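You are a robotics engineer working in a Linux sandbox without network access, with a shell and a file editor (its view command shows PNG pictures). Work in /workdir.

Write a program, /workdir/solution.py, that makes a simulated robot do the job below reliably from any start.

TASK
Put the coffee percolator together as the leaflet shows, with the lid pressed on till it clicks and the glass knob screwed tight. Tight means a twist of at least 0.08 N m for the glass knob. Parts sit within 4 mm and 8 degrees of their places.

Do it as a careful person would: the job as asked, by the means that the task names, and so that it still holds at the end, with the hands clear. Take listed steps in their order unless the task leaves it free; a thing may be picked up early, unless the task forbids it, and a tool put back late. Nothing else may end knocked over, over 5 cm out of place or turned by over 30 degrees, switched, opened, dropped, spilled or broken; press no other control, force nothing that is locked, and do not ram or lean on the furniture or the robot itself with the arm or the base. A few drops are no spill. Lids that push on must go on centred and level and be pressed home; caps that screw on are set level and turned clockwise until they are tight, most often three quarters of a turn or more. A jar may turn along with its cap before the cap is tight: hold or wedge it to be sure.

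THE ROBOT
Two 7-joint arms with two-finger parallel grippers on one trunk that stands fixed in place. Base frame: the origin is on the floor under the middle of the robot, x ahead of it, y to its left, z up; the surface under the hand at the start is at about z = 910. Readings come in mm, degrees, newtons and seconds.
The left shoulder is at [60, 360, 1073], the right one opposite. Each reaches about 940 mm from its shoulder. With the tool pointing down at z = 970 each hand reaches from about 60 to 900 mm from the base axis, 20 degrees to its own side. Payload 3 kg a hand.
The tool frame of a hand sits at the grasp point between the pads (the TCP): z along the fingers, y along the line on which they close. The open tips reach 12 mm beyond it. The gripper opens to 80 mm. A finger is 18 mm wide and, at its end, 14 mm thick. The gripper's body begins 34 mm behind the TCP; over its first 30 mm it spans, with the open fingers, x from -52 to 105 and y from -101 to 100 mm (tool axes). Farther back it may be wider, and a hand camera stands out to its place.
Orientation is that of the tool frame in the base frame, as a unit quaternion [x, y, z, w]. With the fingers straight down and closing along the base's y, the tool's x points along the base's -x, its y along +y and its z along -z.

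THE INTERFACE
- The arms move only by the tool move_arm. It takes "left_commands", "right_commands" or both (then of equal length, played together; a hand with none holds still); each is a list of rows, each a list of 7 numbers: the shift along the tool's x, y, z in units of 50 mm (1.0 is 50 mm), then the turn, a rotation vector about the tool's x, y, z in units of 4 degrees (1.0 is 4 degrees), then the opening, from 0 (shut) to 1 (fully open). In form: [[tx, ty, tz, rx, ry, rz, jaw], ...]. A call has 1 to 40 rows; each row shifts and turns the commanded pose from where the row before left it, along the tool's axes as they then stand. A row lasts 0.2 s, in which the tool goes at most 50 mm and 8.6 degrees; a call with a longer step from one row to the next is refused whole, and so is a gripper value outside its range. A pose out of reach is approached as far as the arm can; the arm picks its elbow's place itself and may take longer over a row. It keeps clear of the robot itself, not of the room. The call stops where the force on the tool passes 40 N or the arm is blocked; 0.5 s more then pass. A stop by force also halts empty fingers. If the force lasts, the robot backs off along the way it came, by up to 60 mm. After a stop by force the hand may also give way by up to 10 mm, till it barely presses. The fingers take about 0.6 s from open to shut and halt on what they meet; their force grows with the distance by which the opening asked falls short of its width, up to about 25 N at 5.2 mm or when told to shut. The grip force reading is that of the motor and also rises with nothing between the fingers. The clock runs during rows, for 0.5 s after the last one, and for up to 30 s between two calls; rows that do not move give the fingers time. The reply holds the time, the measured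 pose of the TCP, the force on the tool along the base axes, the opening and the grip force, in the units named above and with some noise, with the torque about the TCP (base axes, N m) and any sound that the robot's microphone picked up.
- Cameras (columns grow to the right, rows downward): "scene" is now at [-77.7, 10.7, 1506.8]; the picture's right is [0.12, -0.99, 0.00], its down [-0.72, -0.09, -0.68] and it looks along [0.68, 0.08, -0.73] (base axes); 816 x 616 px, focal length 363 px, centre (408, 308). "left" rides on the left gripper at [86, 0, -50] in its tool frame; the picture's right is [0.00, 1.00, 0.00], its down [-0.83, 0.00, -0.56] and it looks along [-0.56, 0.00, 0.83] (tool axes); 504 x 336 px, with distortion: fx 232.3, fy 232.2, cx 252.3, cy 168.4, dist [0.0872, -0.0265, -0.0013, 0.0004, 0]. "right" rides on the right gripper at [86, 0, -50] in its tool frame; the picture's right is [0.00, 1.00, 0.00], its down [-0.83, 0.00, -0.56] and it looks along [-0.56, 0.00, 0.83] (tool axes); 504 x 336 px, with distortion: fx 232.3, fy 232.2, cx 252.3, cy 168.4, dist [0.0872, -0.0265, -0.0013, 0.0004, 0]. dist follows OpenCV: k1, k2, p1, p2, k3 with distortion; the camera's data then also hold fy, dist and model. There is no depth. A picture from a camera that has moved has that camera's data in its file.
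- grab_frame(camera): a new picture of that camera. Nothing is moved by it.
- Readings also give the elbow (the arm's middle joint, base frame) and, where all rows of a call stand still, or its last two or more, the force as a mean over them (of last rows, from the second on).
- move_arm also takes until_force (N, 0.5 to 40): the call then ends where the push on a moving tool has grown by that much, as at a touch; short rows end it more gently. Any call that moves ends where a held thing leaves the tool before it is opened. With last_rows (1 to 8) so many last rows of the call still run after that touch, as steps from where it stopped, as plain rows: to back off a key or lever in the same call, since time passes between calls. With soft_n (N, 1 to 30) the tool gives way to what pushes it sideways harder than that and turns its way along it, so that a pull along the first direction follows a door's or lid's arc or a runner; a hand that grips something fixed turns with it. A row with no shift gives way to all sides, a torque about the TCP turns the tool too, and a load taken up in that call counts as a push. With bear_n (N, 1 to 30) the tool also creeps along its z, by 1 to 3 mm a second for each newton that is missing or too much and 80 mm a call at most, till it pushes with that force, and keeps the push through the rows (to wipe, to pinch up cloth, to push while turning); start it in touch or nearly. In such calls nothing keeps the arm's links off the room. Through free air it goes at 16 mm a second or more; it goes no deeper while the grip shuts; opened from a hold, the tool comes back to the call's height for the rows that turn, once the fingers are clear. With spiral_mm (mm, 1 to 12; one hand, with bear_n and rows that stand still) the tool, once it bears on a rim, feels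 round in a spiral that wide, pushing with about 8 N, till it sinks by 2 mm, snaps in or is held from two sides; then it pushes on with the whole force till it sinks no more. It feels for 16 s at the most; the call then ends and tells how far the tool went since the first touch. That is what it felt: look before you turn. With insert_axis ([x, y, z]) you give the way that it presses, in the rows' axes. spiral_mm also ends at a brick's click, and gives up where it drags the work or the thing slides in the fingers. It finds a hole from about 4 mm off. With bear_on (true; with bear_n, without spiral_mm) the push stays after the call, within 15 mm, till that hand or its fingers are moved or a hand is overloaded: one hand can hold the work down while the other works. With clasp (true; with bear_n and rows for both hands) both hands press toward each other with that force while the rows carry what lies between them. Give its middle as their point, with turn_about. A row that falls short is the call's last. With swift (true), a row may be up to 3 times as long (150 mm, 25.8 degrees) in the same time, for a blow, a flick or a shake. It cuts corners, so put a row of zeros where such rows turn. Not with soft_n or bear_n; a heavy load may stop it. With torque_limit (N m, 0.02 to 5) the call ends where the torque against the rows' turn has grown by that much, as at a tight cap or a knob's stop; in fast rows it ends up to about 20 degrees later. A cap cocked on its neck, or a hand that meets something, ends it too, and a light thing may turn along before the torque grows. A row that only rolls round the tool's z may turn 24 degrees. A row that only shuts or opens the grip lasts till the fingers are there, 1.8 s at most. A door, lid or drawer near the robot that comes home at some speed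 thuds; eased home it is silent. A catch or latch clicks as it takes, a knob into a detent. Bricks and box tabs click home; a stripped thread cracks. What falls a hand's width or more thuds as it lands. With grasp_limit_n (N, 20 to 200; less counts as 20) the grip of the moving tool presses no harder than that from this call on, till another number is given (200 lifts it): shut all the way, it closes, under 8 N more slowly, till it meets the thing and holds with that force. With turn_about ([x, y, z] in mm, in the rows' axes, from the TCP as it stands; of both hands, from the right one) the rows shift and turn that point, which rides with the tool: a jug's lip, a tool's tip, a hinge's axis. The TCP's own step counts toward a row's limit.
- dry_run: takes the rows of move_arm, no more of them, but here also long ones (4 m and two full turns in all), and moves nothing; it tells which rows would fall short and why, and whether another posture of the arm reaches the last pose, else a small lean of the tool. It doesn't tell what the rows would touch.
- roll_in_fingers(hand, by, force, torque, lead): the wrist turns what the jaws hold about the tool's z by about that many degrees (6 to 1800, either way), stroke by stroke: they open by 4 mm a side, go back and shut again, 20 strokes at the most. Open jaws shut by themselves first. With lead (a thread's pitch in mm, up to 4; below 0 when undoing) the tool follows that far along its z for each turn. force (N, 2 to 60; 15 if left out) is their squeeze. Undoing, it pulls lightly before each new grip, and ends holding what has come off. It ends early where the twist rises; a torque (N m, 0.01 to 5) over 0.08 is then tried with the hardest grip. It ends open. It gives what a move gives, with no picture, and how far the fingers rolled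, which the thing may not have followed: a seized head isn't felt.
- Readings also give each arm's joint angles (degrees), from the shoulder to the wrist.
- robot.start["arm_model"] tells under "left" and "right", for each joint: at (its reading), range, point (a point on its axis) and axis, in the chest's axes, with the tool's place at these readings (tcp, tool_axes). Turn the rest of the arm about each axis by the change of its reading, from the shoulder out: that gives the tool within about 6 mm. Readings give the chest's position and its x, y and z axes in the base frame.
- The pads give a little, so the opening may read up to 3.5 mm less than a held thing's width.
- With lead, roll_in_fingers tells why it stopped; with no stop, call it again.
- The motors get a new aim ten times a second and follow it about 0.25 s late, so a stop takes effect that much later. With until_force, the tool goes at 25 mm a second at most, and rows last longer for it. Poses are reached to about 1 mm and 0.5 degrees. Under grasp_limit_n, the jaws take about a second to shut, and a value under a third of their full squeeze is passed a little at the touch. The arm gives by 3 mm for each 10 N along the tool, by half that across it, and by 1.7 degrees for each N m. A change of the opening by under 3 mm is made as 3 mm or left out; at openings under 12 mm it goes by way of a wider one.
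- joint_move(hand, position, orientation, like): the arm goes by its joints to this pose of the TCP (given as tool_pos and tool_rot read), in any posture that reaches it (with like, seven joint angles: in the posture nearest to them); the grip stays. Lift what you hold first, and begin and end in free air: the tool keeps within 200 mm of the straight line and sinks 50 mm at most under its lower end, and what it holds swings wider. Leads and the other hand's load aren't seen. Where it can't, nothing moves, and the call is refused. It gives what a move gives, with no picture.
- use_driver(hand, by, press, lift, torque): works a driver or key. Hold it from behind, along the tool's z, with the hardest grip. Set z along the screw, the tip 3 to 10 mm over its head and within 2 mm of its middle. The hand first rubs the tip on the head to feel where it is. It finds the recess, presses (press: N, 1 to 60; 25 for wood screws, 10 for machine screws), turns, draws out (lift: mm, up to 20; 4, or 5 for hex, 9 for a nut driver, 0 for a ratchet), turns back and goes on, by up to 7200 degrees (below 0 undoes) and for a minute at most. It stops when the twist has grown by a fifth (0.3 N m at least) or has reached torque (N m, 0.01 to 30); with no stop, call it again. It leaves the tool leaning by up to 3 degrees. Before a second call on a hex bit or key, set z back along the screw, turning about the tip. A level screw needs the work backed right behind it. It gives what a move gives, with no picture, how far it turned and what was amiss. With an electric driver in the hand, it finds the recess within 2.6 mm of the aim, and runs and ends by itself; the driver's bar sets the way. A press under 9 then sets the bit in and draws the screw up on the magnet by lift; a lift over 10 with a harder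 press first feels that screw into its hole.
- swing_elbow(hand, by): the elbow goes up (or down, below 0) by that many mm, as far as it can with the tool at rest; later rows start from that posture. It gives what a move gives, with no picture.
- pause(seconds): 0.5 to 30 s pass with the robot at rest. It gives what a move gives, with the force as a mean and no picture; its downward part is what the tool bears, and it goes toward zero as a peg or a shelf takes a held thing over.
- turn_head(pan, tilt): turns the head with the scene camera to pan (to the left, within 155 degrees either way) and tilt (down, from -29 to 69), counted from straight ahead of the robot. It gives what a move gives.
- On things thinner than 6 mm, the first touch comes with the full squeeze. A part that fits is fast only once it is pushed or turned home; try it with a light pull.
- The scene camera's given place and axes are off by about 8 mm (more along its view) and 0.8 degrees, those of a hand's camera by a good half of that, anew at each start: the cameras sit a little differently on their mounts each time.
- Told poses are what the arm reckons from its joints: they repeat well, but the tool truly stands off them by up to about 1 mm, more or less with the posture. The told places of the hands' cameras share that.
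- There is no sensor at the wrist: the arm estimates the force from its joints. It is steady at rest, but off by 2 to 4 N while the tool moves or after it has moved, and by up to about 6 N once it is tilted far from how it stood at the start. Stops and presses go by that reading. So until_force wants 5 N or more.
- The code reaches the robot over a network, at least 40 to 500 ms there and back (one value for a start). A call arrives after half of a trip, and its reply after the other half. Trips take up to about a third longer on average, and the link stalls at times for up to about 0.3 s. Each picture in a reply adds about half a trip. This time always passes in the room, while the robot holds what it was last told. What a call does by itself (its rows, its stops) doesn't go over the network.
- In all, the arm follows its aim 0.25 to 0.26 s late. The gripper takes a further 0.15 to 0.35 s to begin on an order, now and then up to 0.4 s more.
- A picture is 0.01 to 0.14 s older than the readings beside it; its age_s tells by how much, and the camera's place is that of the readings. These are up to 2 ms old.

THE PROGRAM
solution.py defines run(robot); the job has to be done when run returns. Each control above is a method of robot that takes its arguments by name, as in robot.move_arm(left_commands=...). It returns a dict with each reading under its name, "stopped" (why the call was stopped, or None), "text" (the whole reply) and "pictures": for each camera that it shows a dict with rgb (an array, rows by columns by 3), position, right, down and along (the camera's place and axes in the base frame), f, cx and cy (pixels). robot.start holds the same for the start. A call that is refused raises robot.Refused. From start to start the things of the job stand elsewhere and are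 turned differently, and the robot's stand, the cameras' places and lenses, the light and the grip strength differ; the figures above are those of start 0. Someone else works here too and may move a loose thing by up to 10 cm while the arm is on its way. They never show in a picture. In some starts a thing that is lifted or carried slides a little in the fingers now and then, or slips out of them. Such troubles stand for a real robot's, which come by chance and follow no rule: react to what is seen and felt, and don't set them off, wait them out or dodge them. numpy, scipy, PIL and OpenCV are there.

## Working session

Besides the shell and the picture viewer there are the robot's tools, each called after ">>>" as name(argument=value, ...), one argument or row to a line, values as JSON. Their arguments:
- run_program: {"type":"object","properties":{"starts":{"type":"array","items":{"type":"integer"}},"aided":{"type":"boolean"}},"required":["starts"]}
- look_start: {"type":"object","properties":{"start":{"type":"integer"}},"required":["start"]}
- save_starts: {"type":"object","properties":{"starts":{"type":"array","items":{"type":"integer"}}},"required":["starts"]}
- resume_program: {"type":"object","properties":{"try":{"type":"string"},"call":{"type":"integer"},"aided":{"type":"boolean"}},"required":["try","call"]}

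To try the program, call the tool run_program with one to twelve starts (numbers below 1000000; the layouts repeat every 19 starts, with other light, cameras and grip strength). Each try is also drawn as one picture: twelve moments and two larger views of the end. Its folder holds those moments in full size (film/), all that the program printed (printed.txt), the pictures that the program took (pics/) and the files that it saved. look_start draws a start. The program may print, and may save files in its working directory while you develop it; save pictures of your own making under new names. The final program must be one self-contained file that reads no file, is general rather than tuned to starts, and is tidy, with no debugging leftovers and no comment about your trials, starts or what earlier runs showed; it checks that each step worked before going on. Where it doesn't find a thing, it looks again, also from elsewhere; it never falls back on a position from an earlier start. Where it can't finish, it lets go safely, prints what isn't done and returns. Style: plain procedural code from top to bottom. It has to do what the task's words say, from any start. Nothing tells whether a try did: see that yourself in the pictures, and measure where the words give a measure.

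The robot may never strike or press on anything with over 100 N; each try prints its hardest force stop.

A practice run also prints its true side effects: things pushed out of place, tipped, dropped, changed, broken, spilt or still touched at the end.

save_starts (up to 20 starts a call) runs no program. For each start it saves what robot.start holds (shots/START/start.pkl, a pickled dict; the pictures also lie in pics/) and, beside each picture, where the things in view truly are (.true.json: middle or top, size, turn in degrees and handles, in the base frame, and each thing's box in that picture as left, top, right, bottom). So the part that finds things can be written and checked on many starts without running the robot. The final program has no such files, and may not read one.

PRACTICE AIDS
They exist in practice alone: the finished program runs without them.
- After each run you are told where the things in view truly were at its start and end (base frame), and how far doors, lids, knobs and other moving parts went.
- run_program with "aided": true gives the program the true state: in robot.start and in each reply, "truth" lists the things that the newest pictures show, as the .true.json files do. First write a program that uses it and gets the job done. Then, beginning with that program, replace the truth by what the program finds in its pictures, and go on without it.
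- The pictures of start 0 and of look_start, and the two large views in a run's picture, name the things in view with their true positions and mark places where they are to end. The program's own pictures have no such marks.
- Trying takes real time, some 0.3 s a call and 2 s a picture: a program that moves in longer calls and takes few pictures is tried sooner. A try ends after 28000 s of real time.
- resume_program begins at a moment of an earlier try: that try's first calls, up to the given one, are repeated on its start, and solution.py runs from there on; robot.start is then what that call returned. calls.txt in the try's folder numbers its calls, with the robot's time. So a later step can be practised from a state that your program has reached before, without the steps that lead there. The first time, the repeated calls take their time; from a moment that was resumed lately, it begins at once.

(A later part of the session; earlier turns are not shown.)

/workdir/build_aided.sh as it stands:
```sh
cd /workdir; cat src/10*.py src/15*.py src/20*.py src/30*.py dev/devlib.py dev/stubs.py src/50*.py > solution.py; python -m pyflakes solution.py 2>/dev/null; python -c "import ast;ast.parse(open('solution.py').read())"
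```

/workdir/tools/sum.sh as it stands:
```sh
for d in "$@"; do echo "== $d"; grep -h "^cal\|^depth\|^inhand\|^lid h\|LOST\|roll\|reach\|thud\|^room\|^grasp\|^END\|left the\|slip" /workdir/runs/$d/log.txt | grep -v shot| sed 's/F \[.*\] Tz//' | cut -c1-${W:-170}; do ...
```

View /workdir/view/b.png

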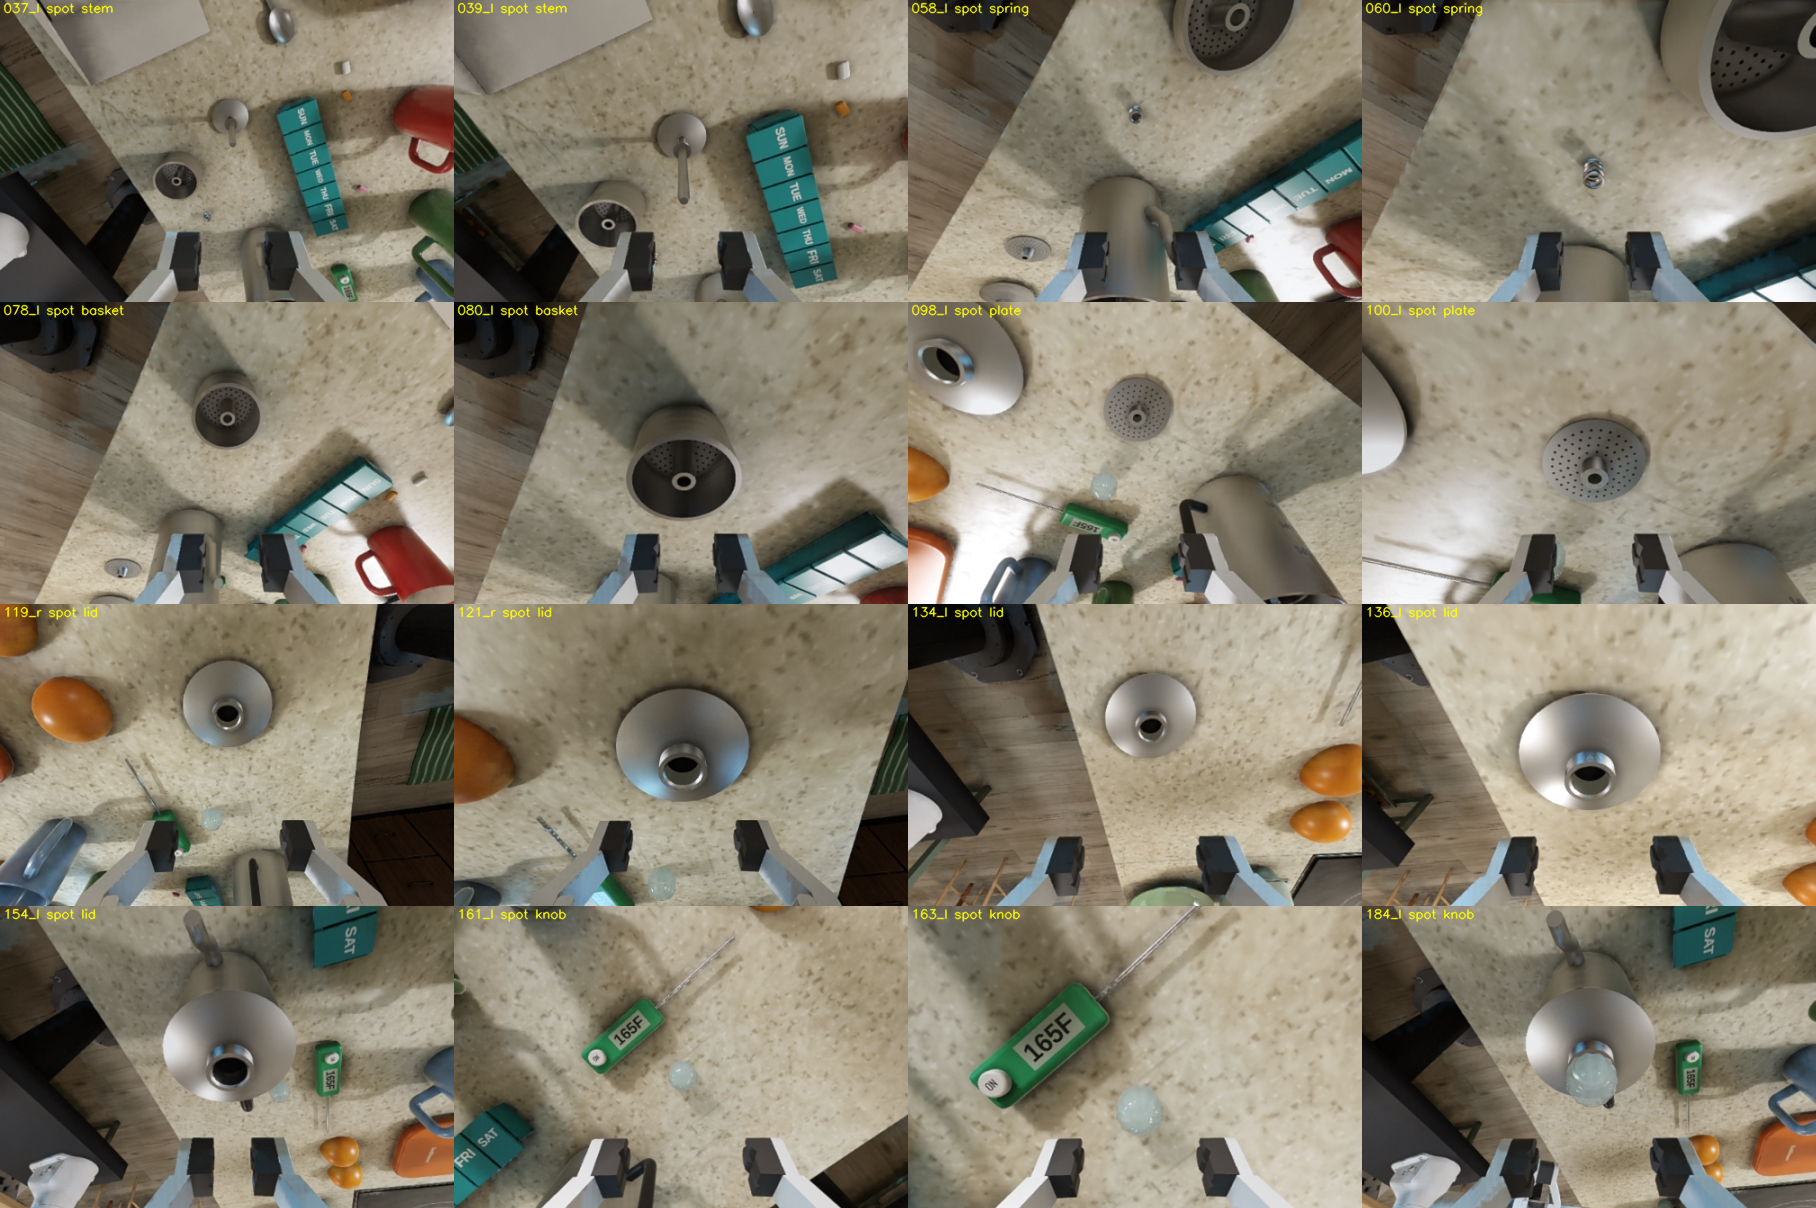

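View /workdir/view/a.png

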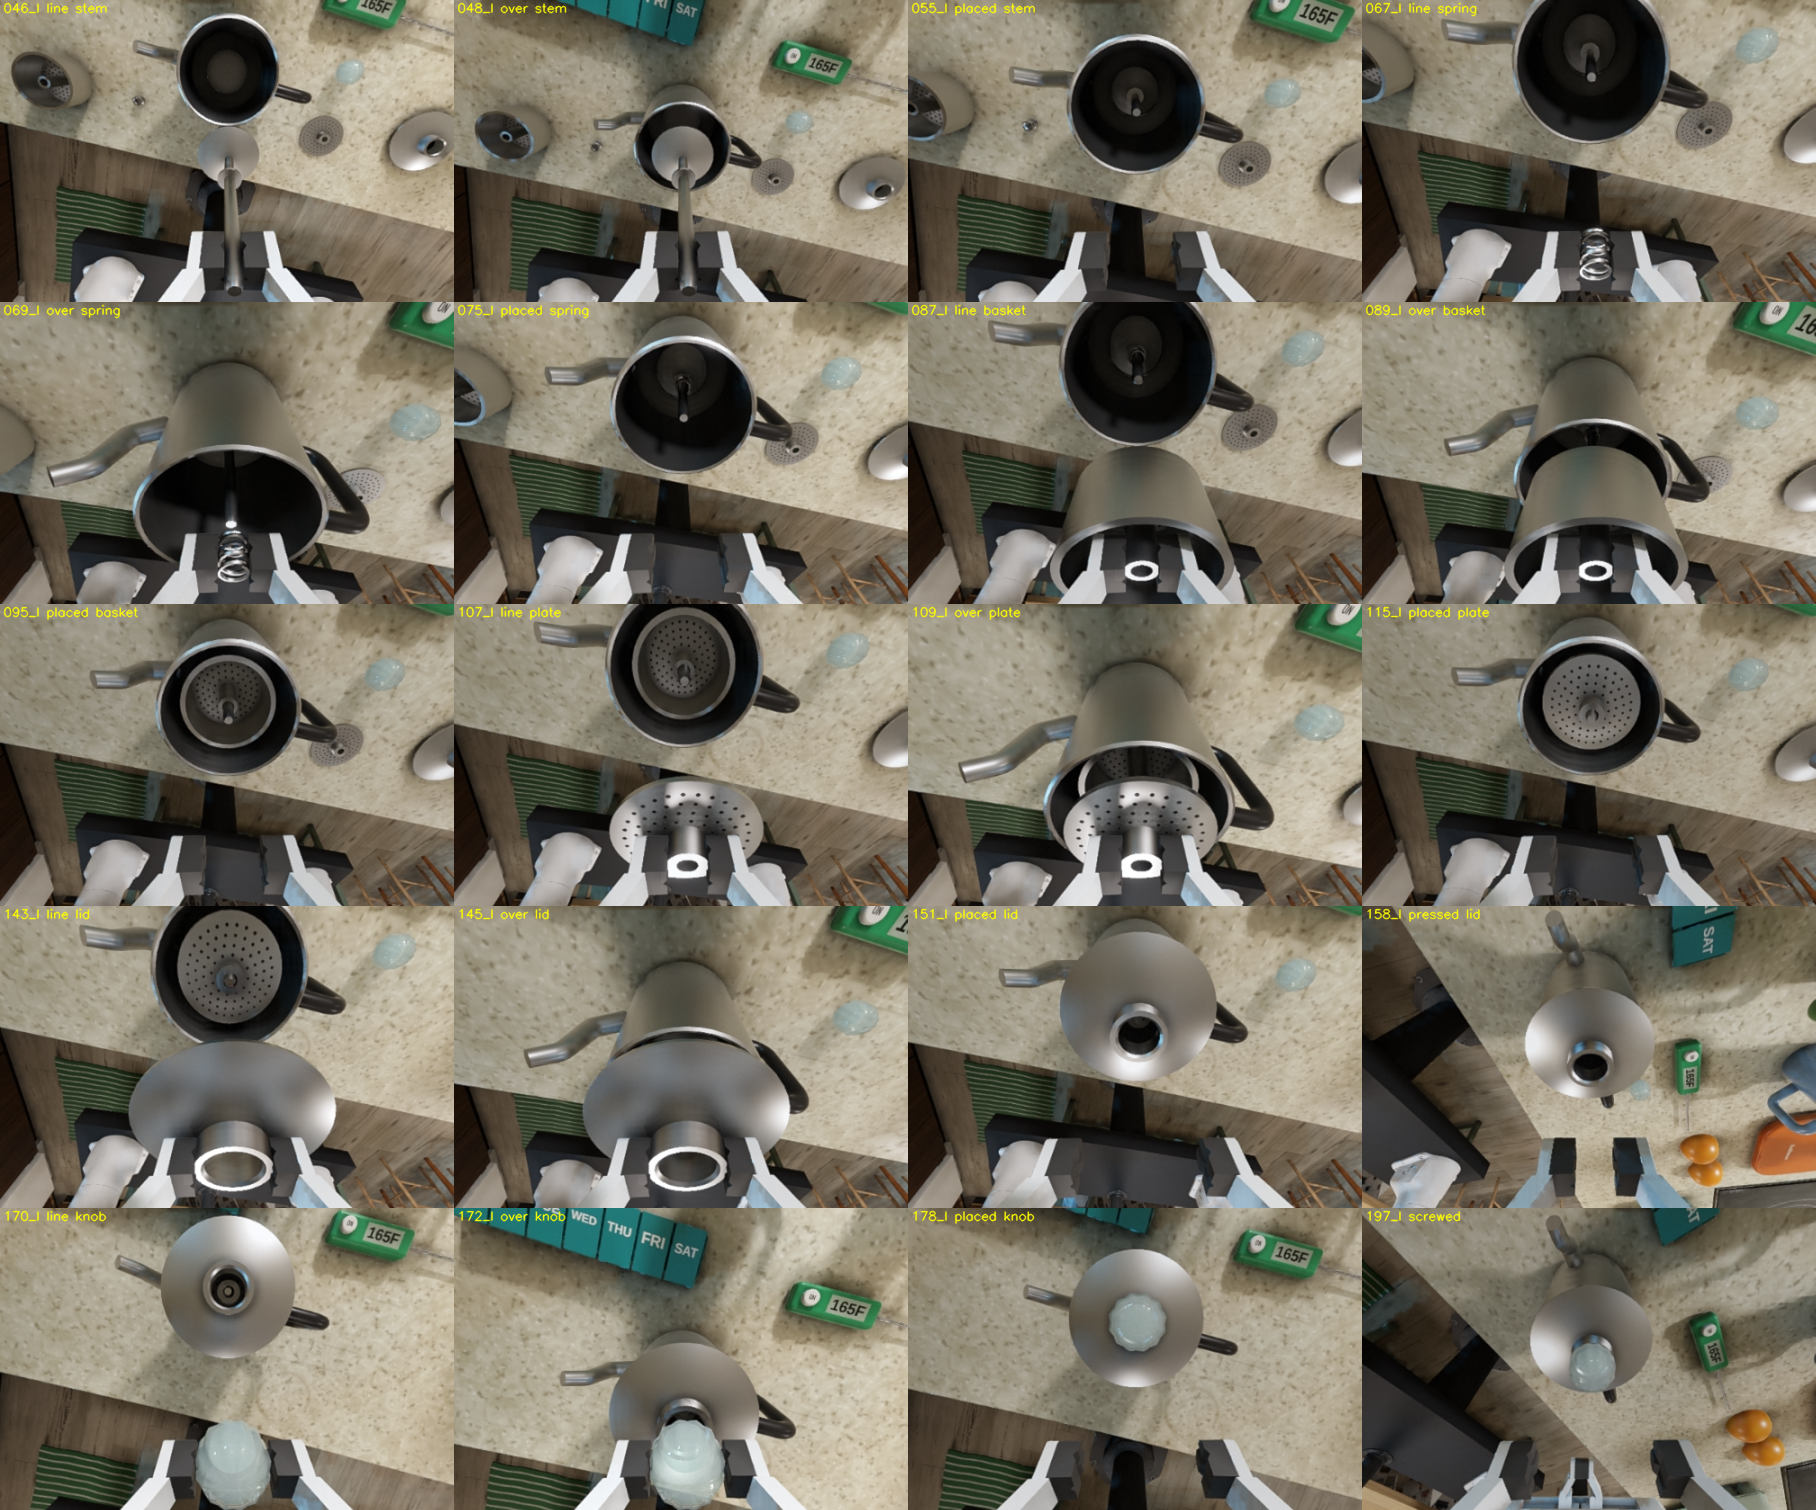

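```bash
cd /workdir && sh build_aided.sh
```

```text
(no output)
```

>>> run_program(
  starts=[14,15,16,20,23,25],
  aided=true,
)

```text
start 14: the program ran to its end; ended at 477 s after 225 calls; force stops 0; side effects: none; picture: runs/014_start14/film.png
truly, at the start (base frame, mm): percolator pot middle [792.0, -80.0, 977.0], turned -95.0 degrees; pump stem middle [677.0, 337.0, 976.0], turned -132.0 degrees; basket spring middle [700.0, 7.0, 918.0], turned 104.0 degrees; coffee basket middle [665.0, 195.0, 933.0], turned 42.0 degrees; spreader plate middle [668.0, -118.0, 918.0], turned -73.0 degrees; percolator lid middle [755.0, -303.0, 925.0], turned -13.0 degrees; glass knob middle [692.0, 104.0, 925.0], turned -175.0 degrees
truly, at the end (base frame, mm): percolator pot middle [766.0, -159.0, 977.0], turned 175.0 degrees; pump stem middle [768.0, -159.0, 980.0], turned 131.0 degrees; basket spring middle [769.0, -160.0, 972.0], turned -123.0 degrees; coffee basket middle [768.0, -160.0, 1002.0], turned -65.0 degrees; spreader plate middle [768.0, -159.0, 1033.0], turned 29.0 degrees; percolator lid middle [768.0, -159.0, 1055.0], turned 124.0 degrees; glass knob middle [768.0, -159.0, 1078.0], turned 124.0 degrees
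truly, parts that move: wednesday lid of the morning pill organizer turns from 0 (shut) to 110 (open) degrees: -0 at the start, -0 to -0 on the way, -0 at the end; thursday lid of the morning pill organizer turns from 0 (shut) to 110 (open) degrees: -0 at the start, -0 to -0 on the way, -0 at the end; tuesday lid of the morning pill organizer turns from 0 (shut) to 110 (open) degrees: -0 at the start, -0 to -0 on the way, -0 at the end; friday lid of the morning pill organizer turns from 0 (shut) to 110 (open) degrees: -0 at the start, -0 to -0 on the way, -0 at the end; monday lid of the morning pill organizer turns from 0 (shut) to 110 (open) degrees: -0 at the start, -0 to -0 on the way, -0 at the end; saturday lid of the morning pill organizer turns from 0 (shut) to 110 (open) degrees: -0 at the start, -0 to -0 on the way, -0 at the end; sunday lid of the morning pill organizer turns from 0 (shut) to 110 (open) degrees: -0 at the start, -0 to -0 on the way, -0 at the end; mixer head turns from 0 (shut) to 50 (open) degrees: -0 at the start, -0 to -0 on the way, -0 at the end

start 15: the program ran to its end; ended at 497 s after 230 calls; force stops 0; side effects: none; picture: runs/014_start15/film.png
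truly, at the start (base frame, mm): percolator pot middle [757.0, 144.0, 977.0], turned -92.0 degrees; pump stem middle [785.0, 308.0, 976.0], turned 115.0 degrees; basket spring middle [899.0, 77.0, 918.0], turned -118.0 degrees; coffee basket middle [803.0, 442.0, 933.0], turned -172.0 degrees; spreader plate middle [753.0, -46.0, 918.0], turned 150.0 degrees; percolator lid middle [724.0, -256.0, 925.0], turned 174.0 degrees; glass knob middle [632.0, 47.0, 925.0], turned 12.0 degrees; tuesday lid of the morning pill organizer middle [895.0, 306.0, 936.0], turned to -0.0 degrees (shut 0.0, open 110.0); monday lid of the morning pill organizer middle [895.0, 342.0, 936.0], turned to -0.0 degrees (shut 0.0, open 110.0); wednesday lid of the morning pill organizer middle [895.0, 270.0, 936.0], turned to -0.0 degrees (shut 0.0, open 110.0); sunday lid of the morning pill organizer middle [895.0, 378.0, 936.0], turned to -0.0 degrees (shut 0.0, open 110.0); thursday lid of the morning pill organizer middle [895.0, 234.0, 936.0], turned to -0.0 degrees (shut 0.0, open 110.0)
truly, at the end (base frame, mm): percolator pot middle [692.0, 287.0, 977.0], turned -100.0 degrees; spreader plate middle [692.0, 289.0, 1033.0], turned 167.0 degrees; percolator lid middle [692.0, 289.0, 1055.0], turned 142.0 degrees; glass knob middle [692.0, 289.0, 1078.0], turned -112.0 degrees
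truly, parts that move: tuesday lid of the morning pill organizer turns from 0 (shut) to 110 (open) degrees: -0 at the start, -0 to -0 on the way, -0 at the end; monday lid of the morning pill organizer turns from 0 (shut) to 110 (open) degrees: -0 at the start, -0 to -0 on the way, -0 at the end; wednesday lid of the morning pill organizer turns from 0 (shut) to 110 (open) degrees: -0 at the start, -0 to -0 on the way, -0 at the end; sunday lid of the morning pill organizer turns from 0 (shut) to 110 (open) degrees: -0 at the start, -0 to -0 on the way, -0 at the end; thursday lid of the morning pill organizer turns from 0 (shut) to 110 (open) degrees: -0 at the start, -0 to -0 on the way, -0 at the end; saturday lid of the morning pill organizer turns from 0 (shut) to 110 (open) degrees: -0 at the start, -0 to -0 on the way, -0 at the end; friday lid of the morning pill organizer turns from 0 (shut) to 110 (open) degrees: -0 at the start, -0 to -0 on the way, -0 at the end; thermometer button slides from 0 (shut) to 4 (open) mm: -0 at the start, -0 to -0 on the way, -0 at the end

start 16: the program ran to its end; ended at 226 s after 138 calls; force stops 0; side effects: none; picture: runs/014_start16/film.png
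truly, at the start (base frame, mm): percolator pot middle [715.0, -41.0, 977.0], turned -171.0 degrees; pump stem middle [676.0, 95.0, 976.0], turned 98.0 degrees; basket spring middle [834.0, 70.0, 918.0], turned -128.0 degrees; coffee basket middle [728.0, 225.0, 933.0], turned -169.0 degrees; spreader plate middle [708.0, -201.0, 918.0], turned 172.0 degrees; percolator lid middle [736.0, -380.0, 925.0], turned 86.0 degrees; glass knob middle [738.0, -286.0, 925.0], turned -95.0 degrees
truly, at the end (base frame, mm): percolator pot middle [709.0, -46.0, 977.0], turned -174.0 degrees; pump stem middle [712.0, -45.0, 980.0], turned 130.0 degrees; basket spring middle [834.0, 70.0, 918.0], turned -128.0 degrees; coffee basket middle [728.0, 225.0, 933.0], turned -169.0 degrees; spreader plate middle [708.0, -201.0, 918.0], turned 172.0 degrees; percolator lid middle [736.0, -380.0, 925.0], turned 86.0 degrees; glass knob middle [738.0, -286.0, 925.0], turned -95.0 degrees
truly, parts that move: tuesday lid of the morning pill organizer turns from 0 (shut) to 110 (open) degrees: -0 at the start, -0 to -0 on the way, -0 at the end; monday lid of the morning pill organizer turns from 0 (shut) to 110 (open) degrees: -0 at the start, -0 to -0 on the way, -0 at the end; wednesday lid of the morning pill organizer turns from 0 (shut) to 110 (open) degrees: -0 at the start, -0 to -0 on the way, -0 at the end; sunday lid of the morning pill organizer turns from 0 (shut) to 110 (open) degrees: -0 at the start, -0 to -0 on the way, -0 at the end; thursday lid of the morning pill organizer turns from 0 (shut) to 110 (open) degrees: -0 at the start, -0 to -0 on the way, -0 at the end; friday lid of the morning pill organizer turns from 0 (shut) to 110 (open) degrees: -0 at the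 start, -0 to -0 on the way, -0 at the end; mixer whisk turns from 0 (shut) to 360 (open) degrees: -0 at the start, -0 to -0 on the way, -0 at the end; mixer head turns from 0 (shut) to 50 (open) degrees: -0 at the start, -0 to -0 on the way, -0 at the end
Not done: the spring would not go into its place

start 20: the program ran to its end; ended at 569 s after 219 calls; force stops 0; side effects: none; picture: runs/014_start20/film.png
truly, at the start (base frame, mm): percolator pot middle [650.0, 43.0, 977.0], turned -17.0 degrees; pump stem middle [721.0, 225.0, 976.0], turned -26.0 degrees; basket spring middle [612.0, 194.0, 918.0], turned 174.0 degrees; coffee basket middle [589.0, 293.0, 933.0], turned 40.0 degrees; spreader plate middle [693.0, -185.0, 918.0], turned -123.0 degrees; percolator lid middle [620.0, -354.0, 925.0], turned -175.0 degrees; glass knob middle [573.0, -150.0, 925.0], turned 159.0 degrees; probe thermometer middle [790.0, -175.0, 920.0], turned -90.0 degrees; orange half middle [815.0, -350.0, 928.0], turned -90.0 degrees; thermometer button middle [790.0, -86.0, 933.0], slid to -0.0 (shut 0.0, open 4.0); sunday lid of the morning pill organizer middle [795.0, 278.0, 936.0], turned to -0.0 degrees (shut 0.0, open 110.0); monday lid of the morning pill organizer middle [795.0, 242.0, 936.0], turned to -0.0 degrees (shut 0.0, open 110.0); tuesday lid of the morning pill organizer middle [795.0, 206.0, 936.0], turned to -0.0 degrees (shut 0.0, open 110.0); wednesday lid of the morning pill organizer middle [795.0, 170.0, 936.0], turned to -0.0 degrees (shut 0.0, open 110.0); thursday lid of the morning pill organizer middle [795.0, 134.0, 936.0], turned to -0.0 degrees (shut 0.0, open 110.0); morning pill organizer middle [800.0, 170.0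, 922.0], turned -90.0 degrees
truly, at the end (base frame, mm): percolator pot middle [646.0, 44.0, 977.0], turned -99.0 degrees; spreader plate middle [644.0, 47.0, 1033.0], turned -53.0 degrees; percolator lid middle [646.0, 47.0, 1055.0], turned -132.0 degrees; glass knob middle [646.0, 47.0, 1078.0], turned -179.0 degrees; percolator leaflet middle [635.0, 616.0, 1043.0], turned -92.0 degrees
truly, parts that move: thermometer button slides from 0 (shut) to 4 (open) mm: -0 at the start, -0 to -0 on the way, -0 at the end; sunday lid of the morning pill organizer turns from 0 (shut) to 110 (open) degrees: -0 at the start, -0 to -0 on the way, -0 at the end; monday lid of the morning pill organizer turns from 0 (shut) to 110 (open) degrees: -0 at the start, -0 to -0 on the way, -0 at the end; tuesday lid of the morning pill organizer turns from 0 (shut) to 110 (open) degrees: -0 at the start, -0 to -0 on the way, -0 at the end; wednesday lid of the morning pill organizer turns from 0 (shut) to 110 (open) degrees: -0 at the start, -0 to -0 on the way, -0 at the end; thursday lid of the morning pill organizer turns from 0 (shut) to 110 (open) degrees: -0 at the start, -0 to -0 on the way, -0 at the end; friday lid of the morning pill organizer turns from 0 (shut) to 110 (open) degrees: -0 at the start, -0 to -0 on the way, -0 at the end; saturday lid of the morning pill organizer turns from 0 (shut) to 110 (open) degrees: -0 at the start, -0 to -0 on the way, -0 at the end

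start 23: the program ran to its end; ended at 437 s after 198 calls; force stops 0; side effects: none; picture: runs/014_start23/film.png
truly, at the start (base frame, mm): percolator pot middle [785.0, 83.0, 977.0], turned -90.0 degrees; pump stem middle [821.0, 246.0, 976.0], turned -111.0 degrees; basket spring middle [782.0, 344.0, 918.0], turned -113.0 degrees; coffee basket middle [677.0, 318.0, 933.0], turned -142.0 degrees; spreader plate middle [658.0, 45.0, 918.0], turned 76.0 degrees; percolator lid middle [775.0, -253.0, 925.0], turned -137.0 degrees; glass knob middle [731.0, -133.0, 925.0], turned 146.0 degrees
truly, at the end (base frame, mm): percolator pot middle [736.0, 121.0, 977.0], turned -102.0 degrees; spreader plate middle [737.0, 123.0, 1033.0], turned -155.0 degrees; percolator lid middle [737.0, 124.0, 1055.0], turned -92.0 degrees; glass knob middle [737.0, 124.0, 1079.0], turned 112.0 degrees
truly, parts that move: thursday lid of the morning pill organizer turns from 0 (shut) to 110 (open) degrees: -0 at the start, -0 to -0 on the way, -0 at the end; friday lid of the morning pill organizer turns from 0 (shut) to 110 (open) degrees: -0 at the start, -0 to -0 on the way, -0 at the end; wednesday lid of the morning pill organizer turns from 0 (shut) to 110 (open) degrees: -0 at the start, -0 to -0 on the way, -0 at the end; saturday lid of the morning pill organizer turns from 0 (shut) to 110 (open) degrees: -0 at the start, -0 to -0 on the way, -0 at the end; tuesday lid of the morning pill organizer turns from 0 (shut) to 110 (open) degrees: -0 at the start, -0 to -0 on the way, -0 at the end; monday lid of the morning pill organizer turns from 0 (shut) to 110 (open) degrees: -0 at the start, -0 to -0 on the way, -0 at the end; sunday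 lid of the morning pill organizer turns from 0 (shut) to 110 (open) degrees: -0 at the start, -0 to -0 on the way, -0 at the end; thermometer button slides from 0 (shut) to 4 (open) mm: -0 at the start, -0 to -0 on the way, -0 at the end

start 25: the program ran to its end; ended at 391 s after 189 calls; force stops 0; side effects: none; picture: runs/014_start25/film.png
truly, at the start (base frame, mm): percolator pot middle [716.0, -52.0, 977.0], turned -93.0 degrees; pump stem middle [762.0, 120.0, 976.0], turned -119.0 degrees; basket spring middle [661.0, 286.0, 918.0], turned -40.0 degrees; coffee basket middle [643.0, 199.0, 933.0], turned -96.0 degrees; spreader plate middle [591.0, -104.0, 918.0], turned 126.0 degrees; percolator lid middle [730.0, -334.0, 925.0], turned 19.0 degrees; glass knob middle [768.0, -235.0, 925.0], turned -84.0 degrees
truly, at the end (base frame, mm): percolator pot middle [714.0, -51.0, 977.0], turned -180.0 degrees; pump stem middle [716.0, -52.0, 980.0], turned -100.0 degrees; coffee basket middle [716.0, -51.0, 1002.0], turned 69.0 degrees; spreader plate middle [715.0, -52.0, 1033.0], turned -172.0 degrees; percolator lid middle [716.0, -50.0, 1055.0], turned 45.0 degrees; glass knob middle [716.0, -50.0, 1078.0], turned -81.0 degrees; percolator leaflet middle [659.0, 607.0, 1043.0], turned -90.0 degrees
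truly, parts that move: tuesday lid of the morning pill organizer turns from 0 (shut) to 110 (open) degrees: -0 at the start, -0 to -0 on the way, -0 at the end; monday lid of the morning pill organizer turns from 0 (shut) to 110 (open) degrees: -0 at the start, -0 to -0 on the way, -0 at the end; wednesday lid of the morning pill organizer turns from 0 (shut) to 110 (open) degrees: -0 at the start, -0 to -0 on the way, -0 at the end; sunday lid of the morning pill organizer turns from 0 (shut) to 110 (open) degrees: -0 at the start, -0 to -0 on the way, -0 at the end; thursday lid of the morning pill organizer turns from 0 (shut) to 110 (open) degrees: -0 at the start, -0 to -0 on the way, -0 at the end; friday lid of the morning pill organizer turns from 0 (shut) to 110 (open) degrees: -0 at the start, -0 to -0 on the way, -0 at the end; saturday lid of the morning pill organizer turns from 0 (shut) to 110 (open) degrees: -0 at the start, -0 to -0 on the way, -0 at the end; mixer whisk turns from 0 (shut) to 360 (open) degrees: -0 at the start, -0 to -0 on the way, -0 at the end
```

```bash
cd /workdir; W=200 sh tools/sum.sh 014_start14 014_start15 014_start16 014_start20 014_start23 014_start25 | grep -v "^room\|^inhand" | cut -c1-210; grep -c "heard" runs/014*/log.txt; grep -h "heard" runs/014*/log.txt | sed 's/F \[.*\] Tz//' | cut -c1-170
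```

```text
== 014_start14
cal 588.0 909.6929674725268 0.1867174781459653 14819 [ 6.83 -0.64  3.89 -0.23 -0.03  0.42] [ 5.47 -5.54 -0.08 -0.37  0.2   0.12]
grasp stem 51 left [ 677.          337.         1029.69296747  -47.13483474    0.        ] False
58 move l [674.3, 326.0, 1099.4] y-42 t0.1 r0.1  0.01 w 0.0 t 121.9  ['stopped in row 3 (left hand): the held thing left the tool; the commanded pose is now the measured one']
grasp stem 51 left [ 677.          337.         1029.69296747  -47.13483474    0.        ] False
grasp stem 13 right [ 625.          110.         1031.3019439   114.75566189  -12.        ] True
depth stem 0.1
grasp spring 9 right [700.           7.         923.69296747 -45.16842374   0.        ] True
depth spring 0.0
grasp basket 20 right [665.         195.         953.31614275 177.53188209 -24.        ] True
depth basket 4.7
grasp plate 23 right [ 668.         -118.          926.69296747  -23.29614282    0.        ] True
depth plate -0.0
grasp lid 30 right [ 755.         -303.          942.3019439   -55.31141526  -12.        ] True
depth lid 1.0
lid heard True
grasp knob 13 right [692.         104.         932.3019439  141.28526713 -12.        ] True
depth knob 1.2
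216 roll r [771.8, -158.4, 1083.9] y-74 t0.1 r-0.1  -0.08 w 51.0 t 436.4 {'hand': 'right', 'by': 360, 'torque': 0.14, 'lead': 3} ['fingers rolled: 360.0', 'strokes: 3']
218 roll r [770.7, -158.3, 1083.9] y14 t0.0 r0.1  0.0 w 51.3 t 461.9 {'hand': 'right', 'by': 360, 'torque': 0.14, 'lead': 3} ['fingers rolled: 71.0', 'strokes: 3', 'stopped: the twist at the wrist ros
END True {'pot': [766.0, -159.0, 977.0, 0, 175.0], 'stem': [768.0, -159.0, 980.0, 0, 131.0], 'spring': [769.0, -160.0, 972.0, 0, -123.0], 'basket': [768.0, -160.0, 1002.0, 0, -65.0], 'plate': [768.0, 
== 014_start15
cal 584.0 909.5040918744604 0.18758161635417991 15233 [ 2.09  1.5  -3.78 -0.06  0.15 -0.25] [ 2.62  2.66  6.63  0.19  0.03 -0.23]
grasp stem 14 left [ 785.          308.         1031.1130683    55.89753482  -12.        ] True
depth stem 0.2
grasp spring 99 left [ 899.           77.          926.50236308 -198.63957574  -36.        ] False
grasp spring 7 left [ 615.          -85.          923.50409187 -128.72270151    0.        ] True
depth spring -1.4
grasp basket 13 left [803.         442.         950.50409187  81.29786956   0.        ] True
depth basket 0.3
grasp plate 14 left [ 753.         -46.         928.1130683 -180.364271   -12.       ] True
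depth plate 0.1
grasp lid 51 right [ 724.         -256.          940.50409187   68.90171603    0.        ] False
grasp lid 7 left [ 658.         -130.          940.50409187  -99.33112202    0.        ] True
depth lid 3.5
lid heard True
grasp knob 6 left [632.          47.         930.50409187 -88.68760204   0.        ] True
depth knob -0.2
221 roll l [691.8, 289.1, 1083.2] y-97 t0.2 r0.0  -0.1 w 51.2 t 465.7 {'hand': 'left', 'by': 360, 'torque': 0.14, 'lead': 3} ['fingers rolled: 360.0', 'strokes: 4']
223 roll l [691.9, 289.7, 1082.9] y-93 t0.3 r0.0  -0.01 w 51.2 t 482.1 {'hand': 'left', 'by': 360, 'torque': 0.14, 'lead': 3} ['fingers rolled: 48.0', 'strokes: 2', 'stopped: the twist at the wrist ro
END True {'pot': [692.0, 287.0, 977.0, 0, -100.0], 'stem': [693.0, 289.0, 980.0, 0, -119.0], 'spring': [692.0, 289.0, 972.0, 0, -91.0], 'basket': [693.0, 289.0, 1002.0, 0, -52.0], 'plate': [692.0, 289
== 014_start16
cal 588.0 909.6399112800772 0.2205243862149473 13567 [ 2.48  2.55 -2.38 -0.2  -0.5  -0.35] [-3.8   1.38 -0.43 -0.37 -0.09  0.31]
grasp stem 14 right [ 676.           95.         1031.24888771  141.45092318  -12.        ] True
depth stem 0.1
grasp spring 41 left [ 834.           70.          926.26308656 -155.53981872  -24.        ] True
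grasp spring 41 left [ 834.           70.          926.26308656 -155.53981872  -24.        ] True
grasp spring 41 left [ 834.           70.          926.26308656 -155.53981872  -24.        ] True
grasp spring 41 left [ 834.           70.          926.26308656 -155.53981872  -24.        ] True
grasp spring 41 left [ 834.           70.          926.26308656 -155.53981872  -24.        ] True
grasp spring 41 left [ 834.           70.          926.26308656 -155.53981872  -24.        ] True
grasp spring 41 left [ 834.           70.          926.26308656 -155.53981872  -24.        ] True
grasp spring 41 left [ 834.           70.          926.26308656 -155.53981872  -24.        ] True
grasp spring 41 left [ 834.           70.          926.26308656 -155.53981872  -24.        ] True
END False {'pot': [710.0, -46.0, 977.0, 0, -173.0], 'stem': [714.0, -45.0, 980.0, 0, 130.0], 'spring': [834.0, 70.0, 918.0, 0, -128.0], 'basket': [728.0, 225.0, 933.0, 0, -169.0], 'plate': [708.0, -20
== 014_start20
cal 492.0 909.6157446832578 0.20725378119280435 16269 [ 0.95 -2.01 -1.46  0.26 -0.01  0.08] [-0.61 -0.54 -1.59  0.05 -0.05  0.1 ]
grasp stem 6 left [ 721.          225.         1029.61574468  -71.54311168    0.        ] True
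depth stem -0.1
grasp spring 15 left [612.         194.         925.22472111 -91.73732717 -12.        ] True
depth spring -0.5
grasp basket 6 left [589.         293.         950.61574468 -52.21831016   0.        ] True
depth basket 0.2
grasp plate 6 right [ 693.         -185.          926.61574468   30.45406158    0.        ] True
depth plate 0.2
grasp lid 5 right [ 620.         -354.          940.61574468   60.61385986    0.        ] True
depth lid 0.5
lid heard False
grasp knob 5 right [ 573.         -150.          930.61574468   82.26206914    0.        ] True
depth knob -0.4
178 roll l [646.3, 44.3, 1084.7] y-119 t0.0 r0.5  -0.02 w 51.1 t 379.6 {'hand': 'left', 'by': 360, 'torque': 0.14, 'lead': 3} ['fingers rolled: 360.0', 'strokes: 4']
180 roll l [645.6, 44.3, 1084.2] y-199 t-0.2 r0.3  -0.08 w 33.1 t 394.4 {'hand': 'left', 'by': 360, 'torque': 0.14, 'lead': 3} ['heard: pop', 'fingers rolled: 63.0', 'strokes: 3', 'stopped: it has com
188 roll l [645.5, 44.4, 1084.5] y-199 t-0.2 r0.1  -0.02 w 51.1 t 433.8 {'hand': 'left', 'by': 360, 'torque': 0.14, 'lead': 3} ['fingers rolled: 360.0', 'strokes: 3']
196 roll l [644.0, 45.8, 1085.3] y-199 t-0.3 r-0.2  0.0 w 51.1 t 473.5 {'hand': 'left', 'by': 360, 'torque': 0.14, 'lead': 3} ['fingers rolled: 360.0', 'strokes: 3']
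204 roll l [643.7, 45.9, 1086.2] y-200 t-0.0 r0.0  0.03 w 51.0 t 513.1 {'hand': 'left', 'by': 360, 'torque': 0.14, 'lead': 3} ['fingers rolled: 360.0', 'strokes: 3']
212 roll l [644.8, 46.1, 1085.8] y-200 t-0.1 r-0.1  -0.04 w 51.0 t 552.1 {'hand': 'left', 'by': 360, 'torque': 0.14, 'lead': 3} ['fingers rolled: 360.0', 'strokes: 3']
END False {'pot': [646.0, 44.0, 977.0, 0, -99.0], 'stem': [645.0, 46.0, 980.0, 0, 146.0], 'spring': [644.0, 46.0, 972.0, 0, -1.0], 'basket': [644.0, 47.0, 1002.0, 0, -169.0], 'plate': [644.0, 47.0, 10
== 014_start23
cal 584.0 909.5583990278138 0.14410097584709547 15751 [  2.13  -2.31 -11.37   0.13   0.18   0.29] [ 1.99  1.97  1.04  0.45 -0.43  0.64]
grasp stem 16 left [ 821.          246.         1031.16737545 -128.51972029  -12.        ] True
depth stem 0.0
grasp spring 23 left [ 782.          344.          923.55839903 -136.26950478    0.        ] True
depth spring -1.0
grasp basket 6 left [677.         318.         950.55839903 -48.8941915    0.        ] True
depth basket 0.2
grasp plate 26 left [658.          45.         926.55839903  47.22171857   0.        ] True
depth plate -0.1
grasp lid 19 right [ 775.         -253.          943.18157431  143.51117195  -24.        ] True
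depth lid 1.8
lid heard True
grasp knob 19 right [ 731.         -133.          933.18157431  168.69073185  -24.        ] True
depth knob 0.9
189 roll l [736.9, 125.2, 1083.2] y-110 t-0.1 r-0.5  0.02 w 51.1 t 404.9 {'hand': 'left', 'by': 360, 'torque': 0.14, 'lead': 3} ['fingers rolled: 360.0', 'strokes: 4']
191 roll l [736.5, 123.8, 1082.5] y-115 t0.0 r-0.4  -0.08 w 51.4 t 421.6 {'hand': 'left', 'by': 360, 'torque': 0.14, 'lead': 3} ['fingers rolled: 54.0', 'strokes: 2', 'stopped: the twist at the wrist 
END True {'pot': [736.0, 121.0, 977.0, 0, -102.0], 'stem': [737.0, 123.0, 980.0, 0, -164.0], 'spring': [736.0, 123.0, 972.0, 0, -156.0], 'basket': [737.0, 123.0, 1002.0, 0, 85.0], 'plate': [737.0, 123
== 014_start25
cal 536.0 909.7497145953196 0.19644359007986623 14693 [ 0.68  0.56  0.27 -0.2  -0.07  0.18] [-0.55 -3.09  3.89 -0.18  0.23  0.15]
grasp stem 20 left [ 762.          120.         1032.37288987   71.12545024  -24.        ] True
depth stem -0.2
grasp spring 18 left [661.         286.         925.35869102  52.98060869 -12.        ] True
depth spring -0.1
grasp basket 11 left [643.         199.         952.35869102 -75.43790624 -12.        ] True
depth basket -1.9
grasp plate 7 right [ 591.         -104.          926.7497146    25.73914495    0.        ] True
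depth plate 0.2
grasp lid 6 right [ 730.         -334.          940.7497146    62.22230323    0.        ] True
depth lid 0.4
lid heard False
grasp knob 7 right [ 768.         -235.          930.7497146    85.01259633    0.        ] True
depth knob 0.8
180 roll r [716.1, -50.3, 1083.3] y-65 t-0.4 r-0.2  -0.11 w 51.1 t 353.6 {'hand': 'right', 'by': 360, 'torque': 0.14, 'lead': 3} ['fingers rolled: 360.0', 'strokes: 3']
182 roll r [716.2, -50.4, 1082.5] y28 t-0.3 r-0.2  0.06 w 51.1 t 377.1 {'hand': 'right', 'by': 360, 'torque': 0.14, 'lead': 3} ['fingers rolled: 71.0', 'strokes: 3', 'stopped: the twist at the wrist r
END True {'pot': [714.0, -51.0, 977.0, 0, -180.0], 'stem': [716.0, -52.0, 980.0, 0, -100.0], 'spring': [717.0, -51.0, 972.0, 0, 87.0], 'basket': [716.0, -51.0, 1002.0, 0, 69.0], 'plate': [715.0, -52.0
runs/014_start14/log.txt:2
runs/014_start15/log.txt:2
runs/014_start16/log.txt:0
runs/014_start20/log.txt:3
runs/014_start23/log.txt:2
runs/014_start25/log.txt:2
182 move r [771.0, -158.7, 1083.3] y-254 t-0.2 r0.1  0.06 w 17.3 t 357.1 {'until_force': 6} ['heard: snap', "stopped in row 11 (right hand): the force on the tool changed
lid heard True
187 move l [691.4, 289.8, 1082.7] y-96 t-0.1 r-0.1  0.01 w 17.2 t 375.9 {'until_force': 6} ['heard: snap', "stopped in row 13 (left hand): the force on the tool changed b
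lid heard True
133 move r [648.1, 43.6, 1069.4] y-176 t-0.1 r-0.1  -0.11 w 54.0 t 262.9  ['heard: snap']
lid heard False
180 roll l [645.6, 44.3, 1084.2] y-199 t-0.2 r0.3  -0.08 w 33.1 t 394.4 {'hand': 'left', 'by': 360, 'torque': 0.14, 'lead': 3} ['heard: pop', 'fingers rolled: 63.0', 'str
155 move l [737.1, 124.9, 1082.9] y-109 t0.1 r-0.1  -0.07 w 17.1 t 309.4 {'until_force': 6} ['heard: snap', "stopped in row 12 (left hand): the force on the tool changed 
lid heard True
136 move r [715.9, -50.3, 1069.4] y-184 t-0.1 r-0.1  -0.04 w 54.5 t 262.2  ['heard: snap']
lid heard False
```

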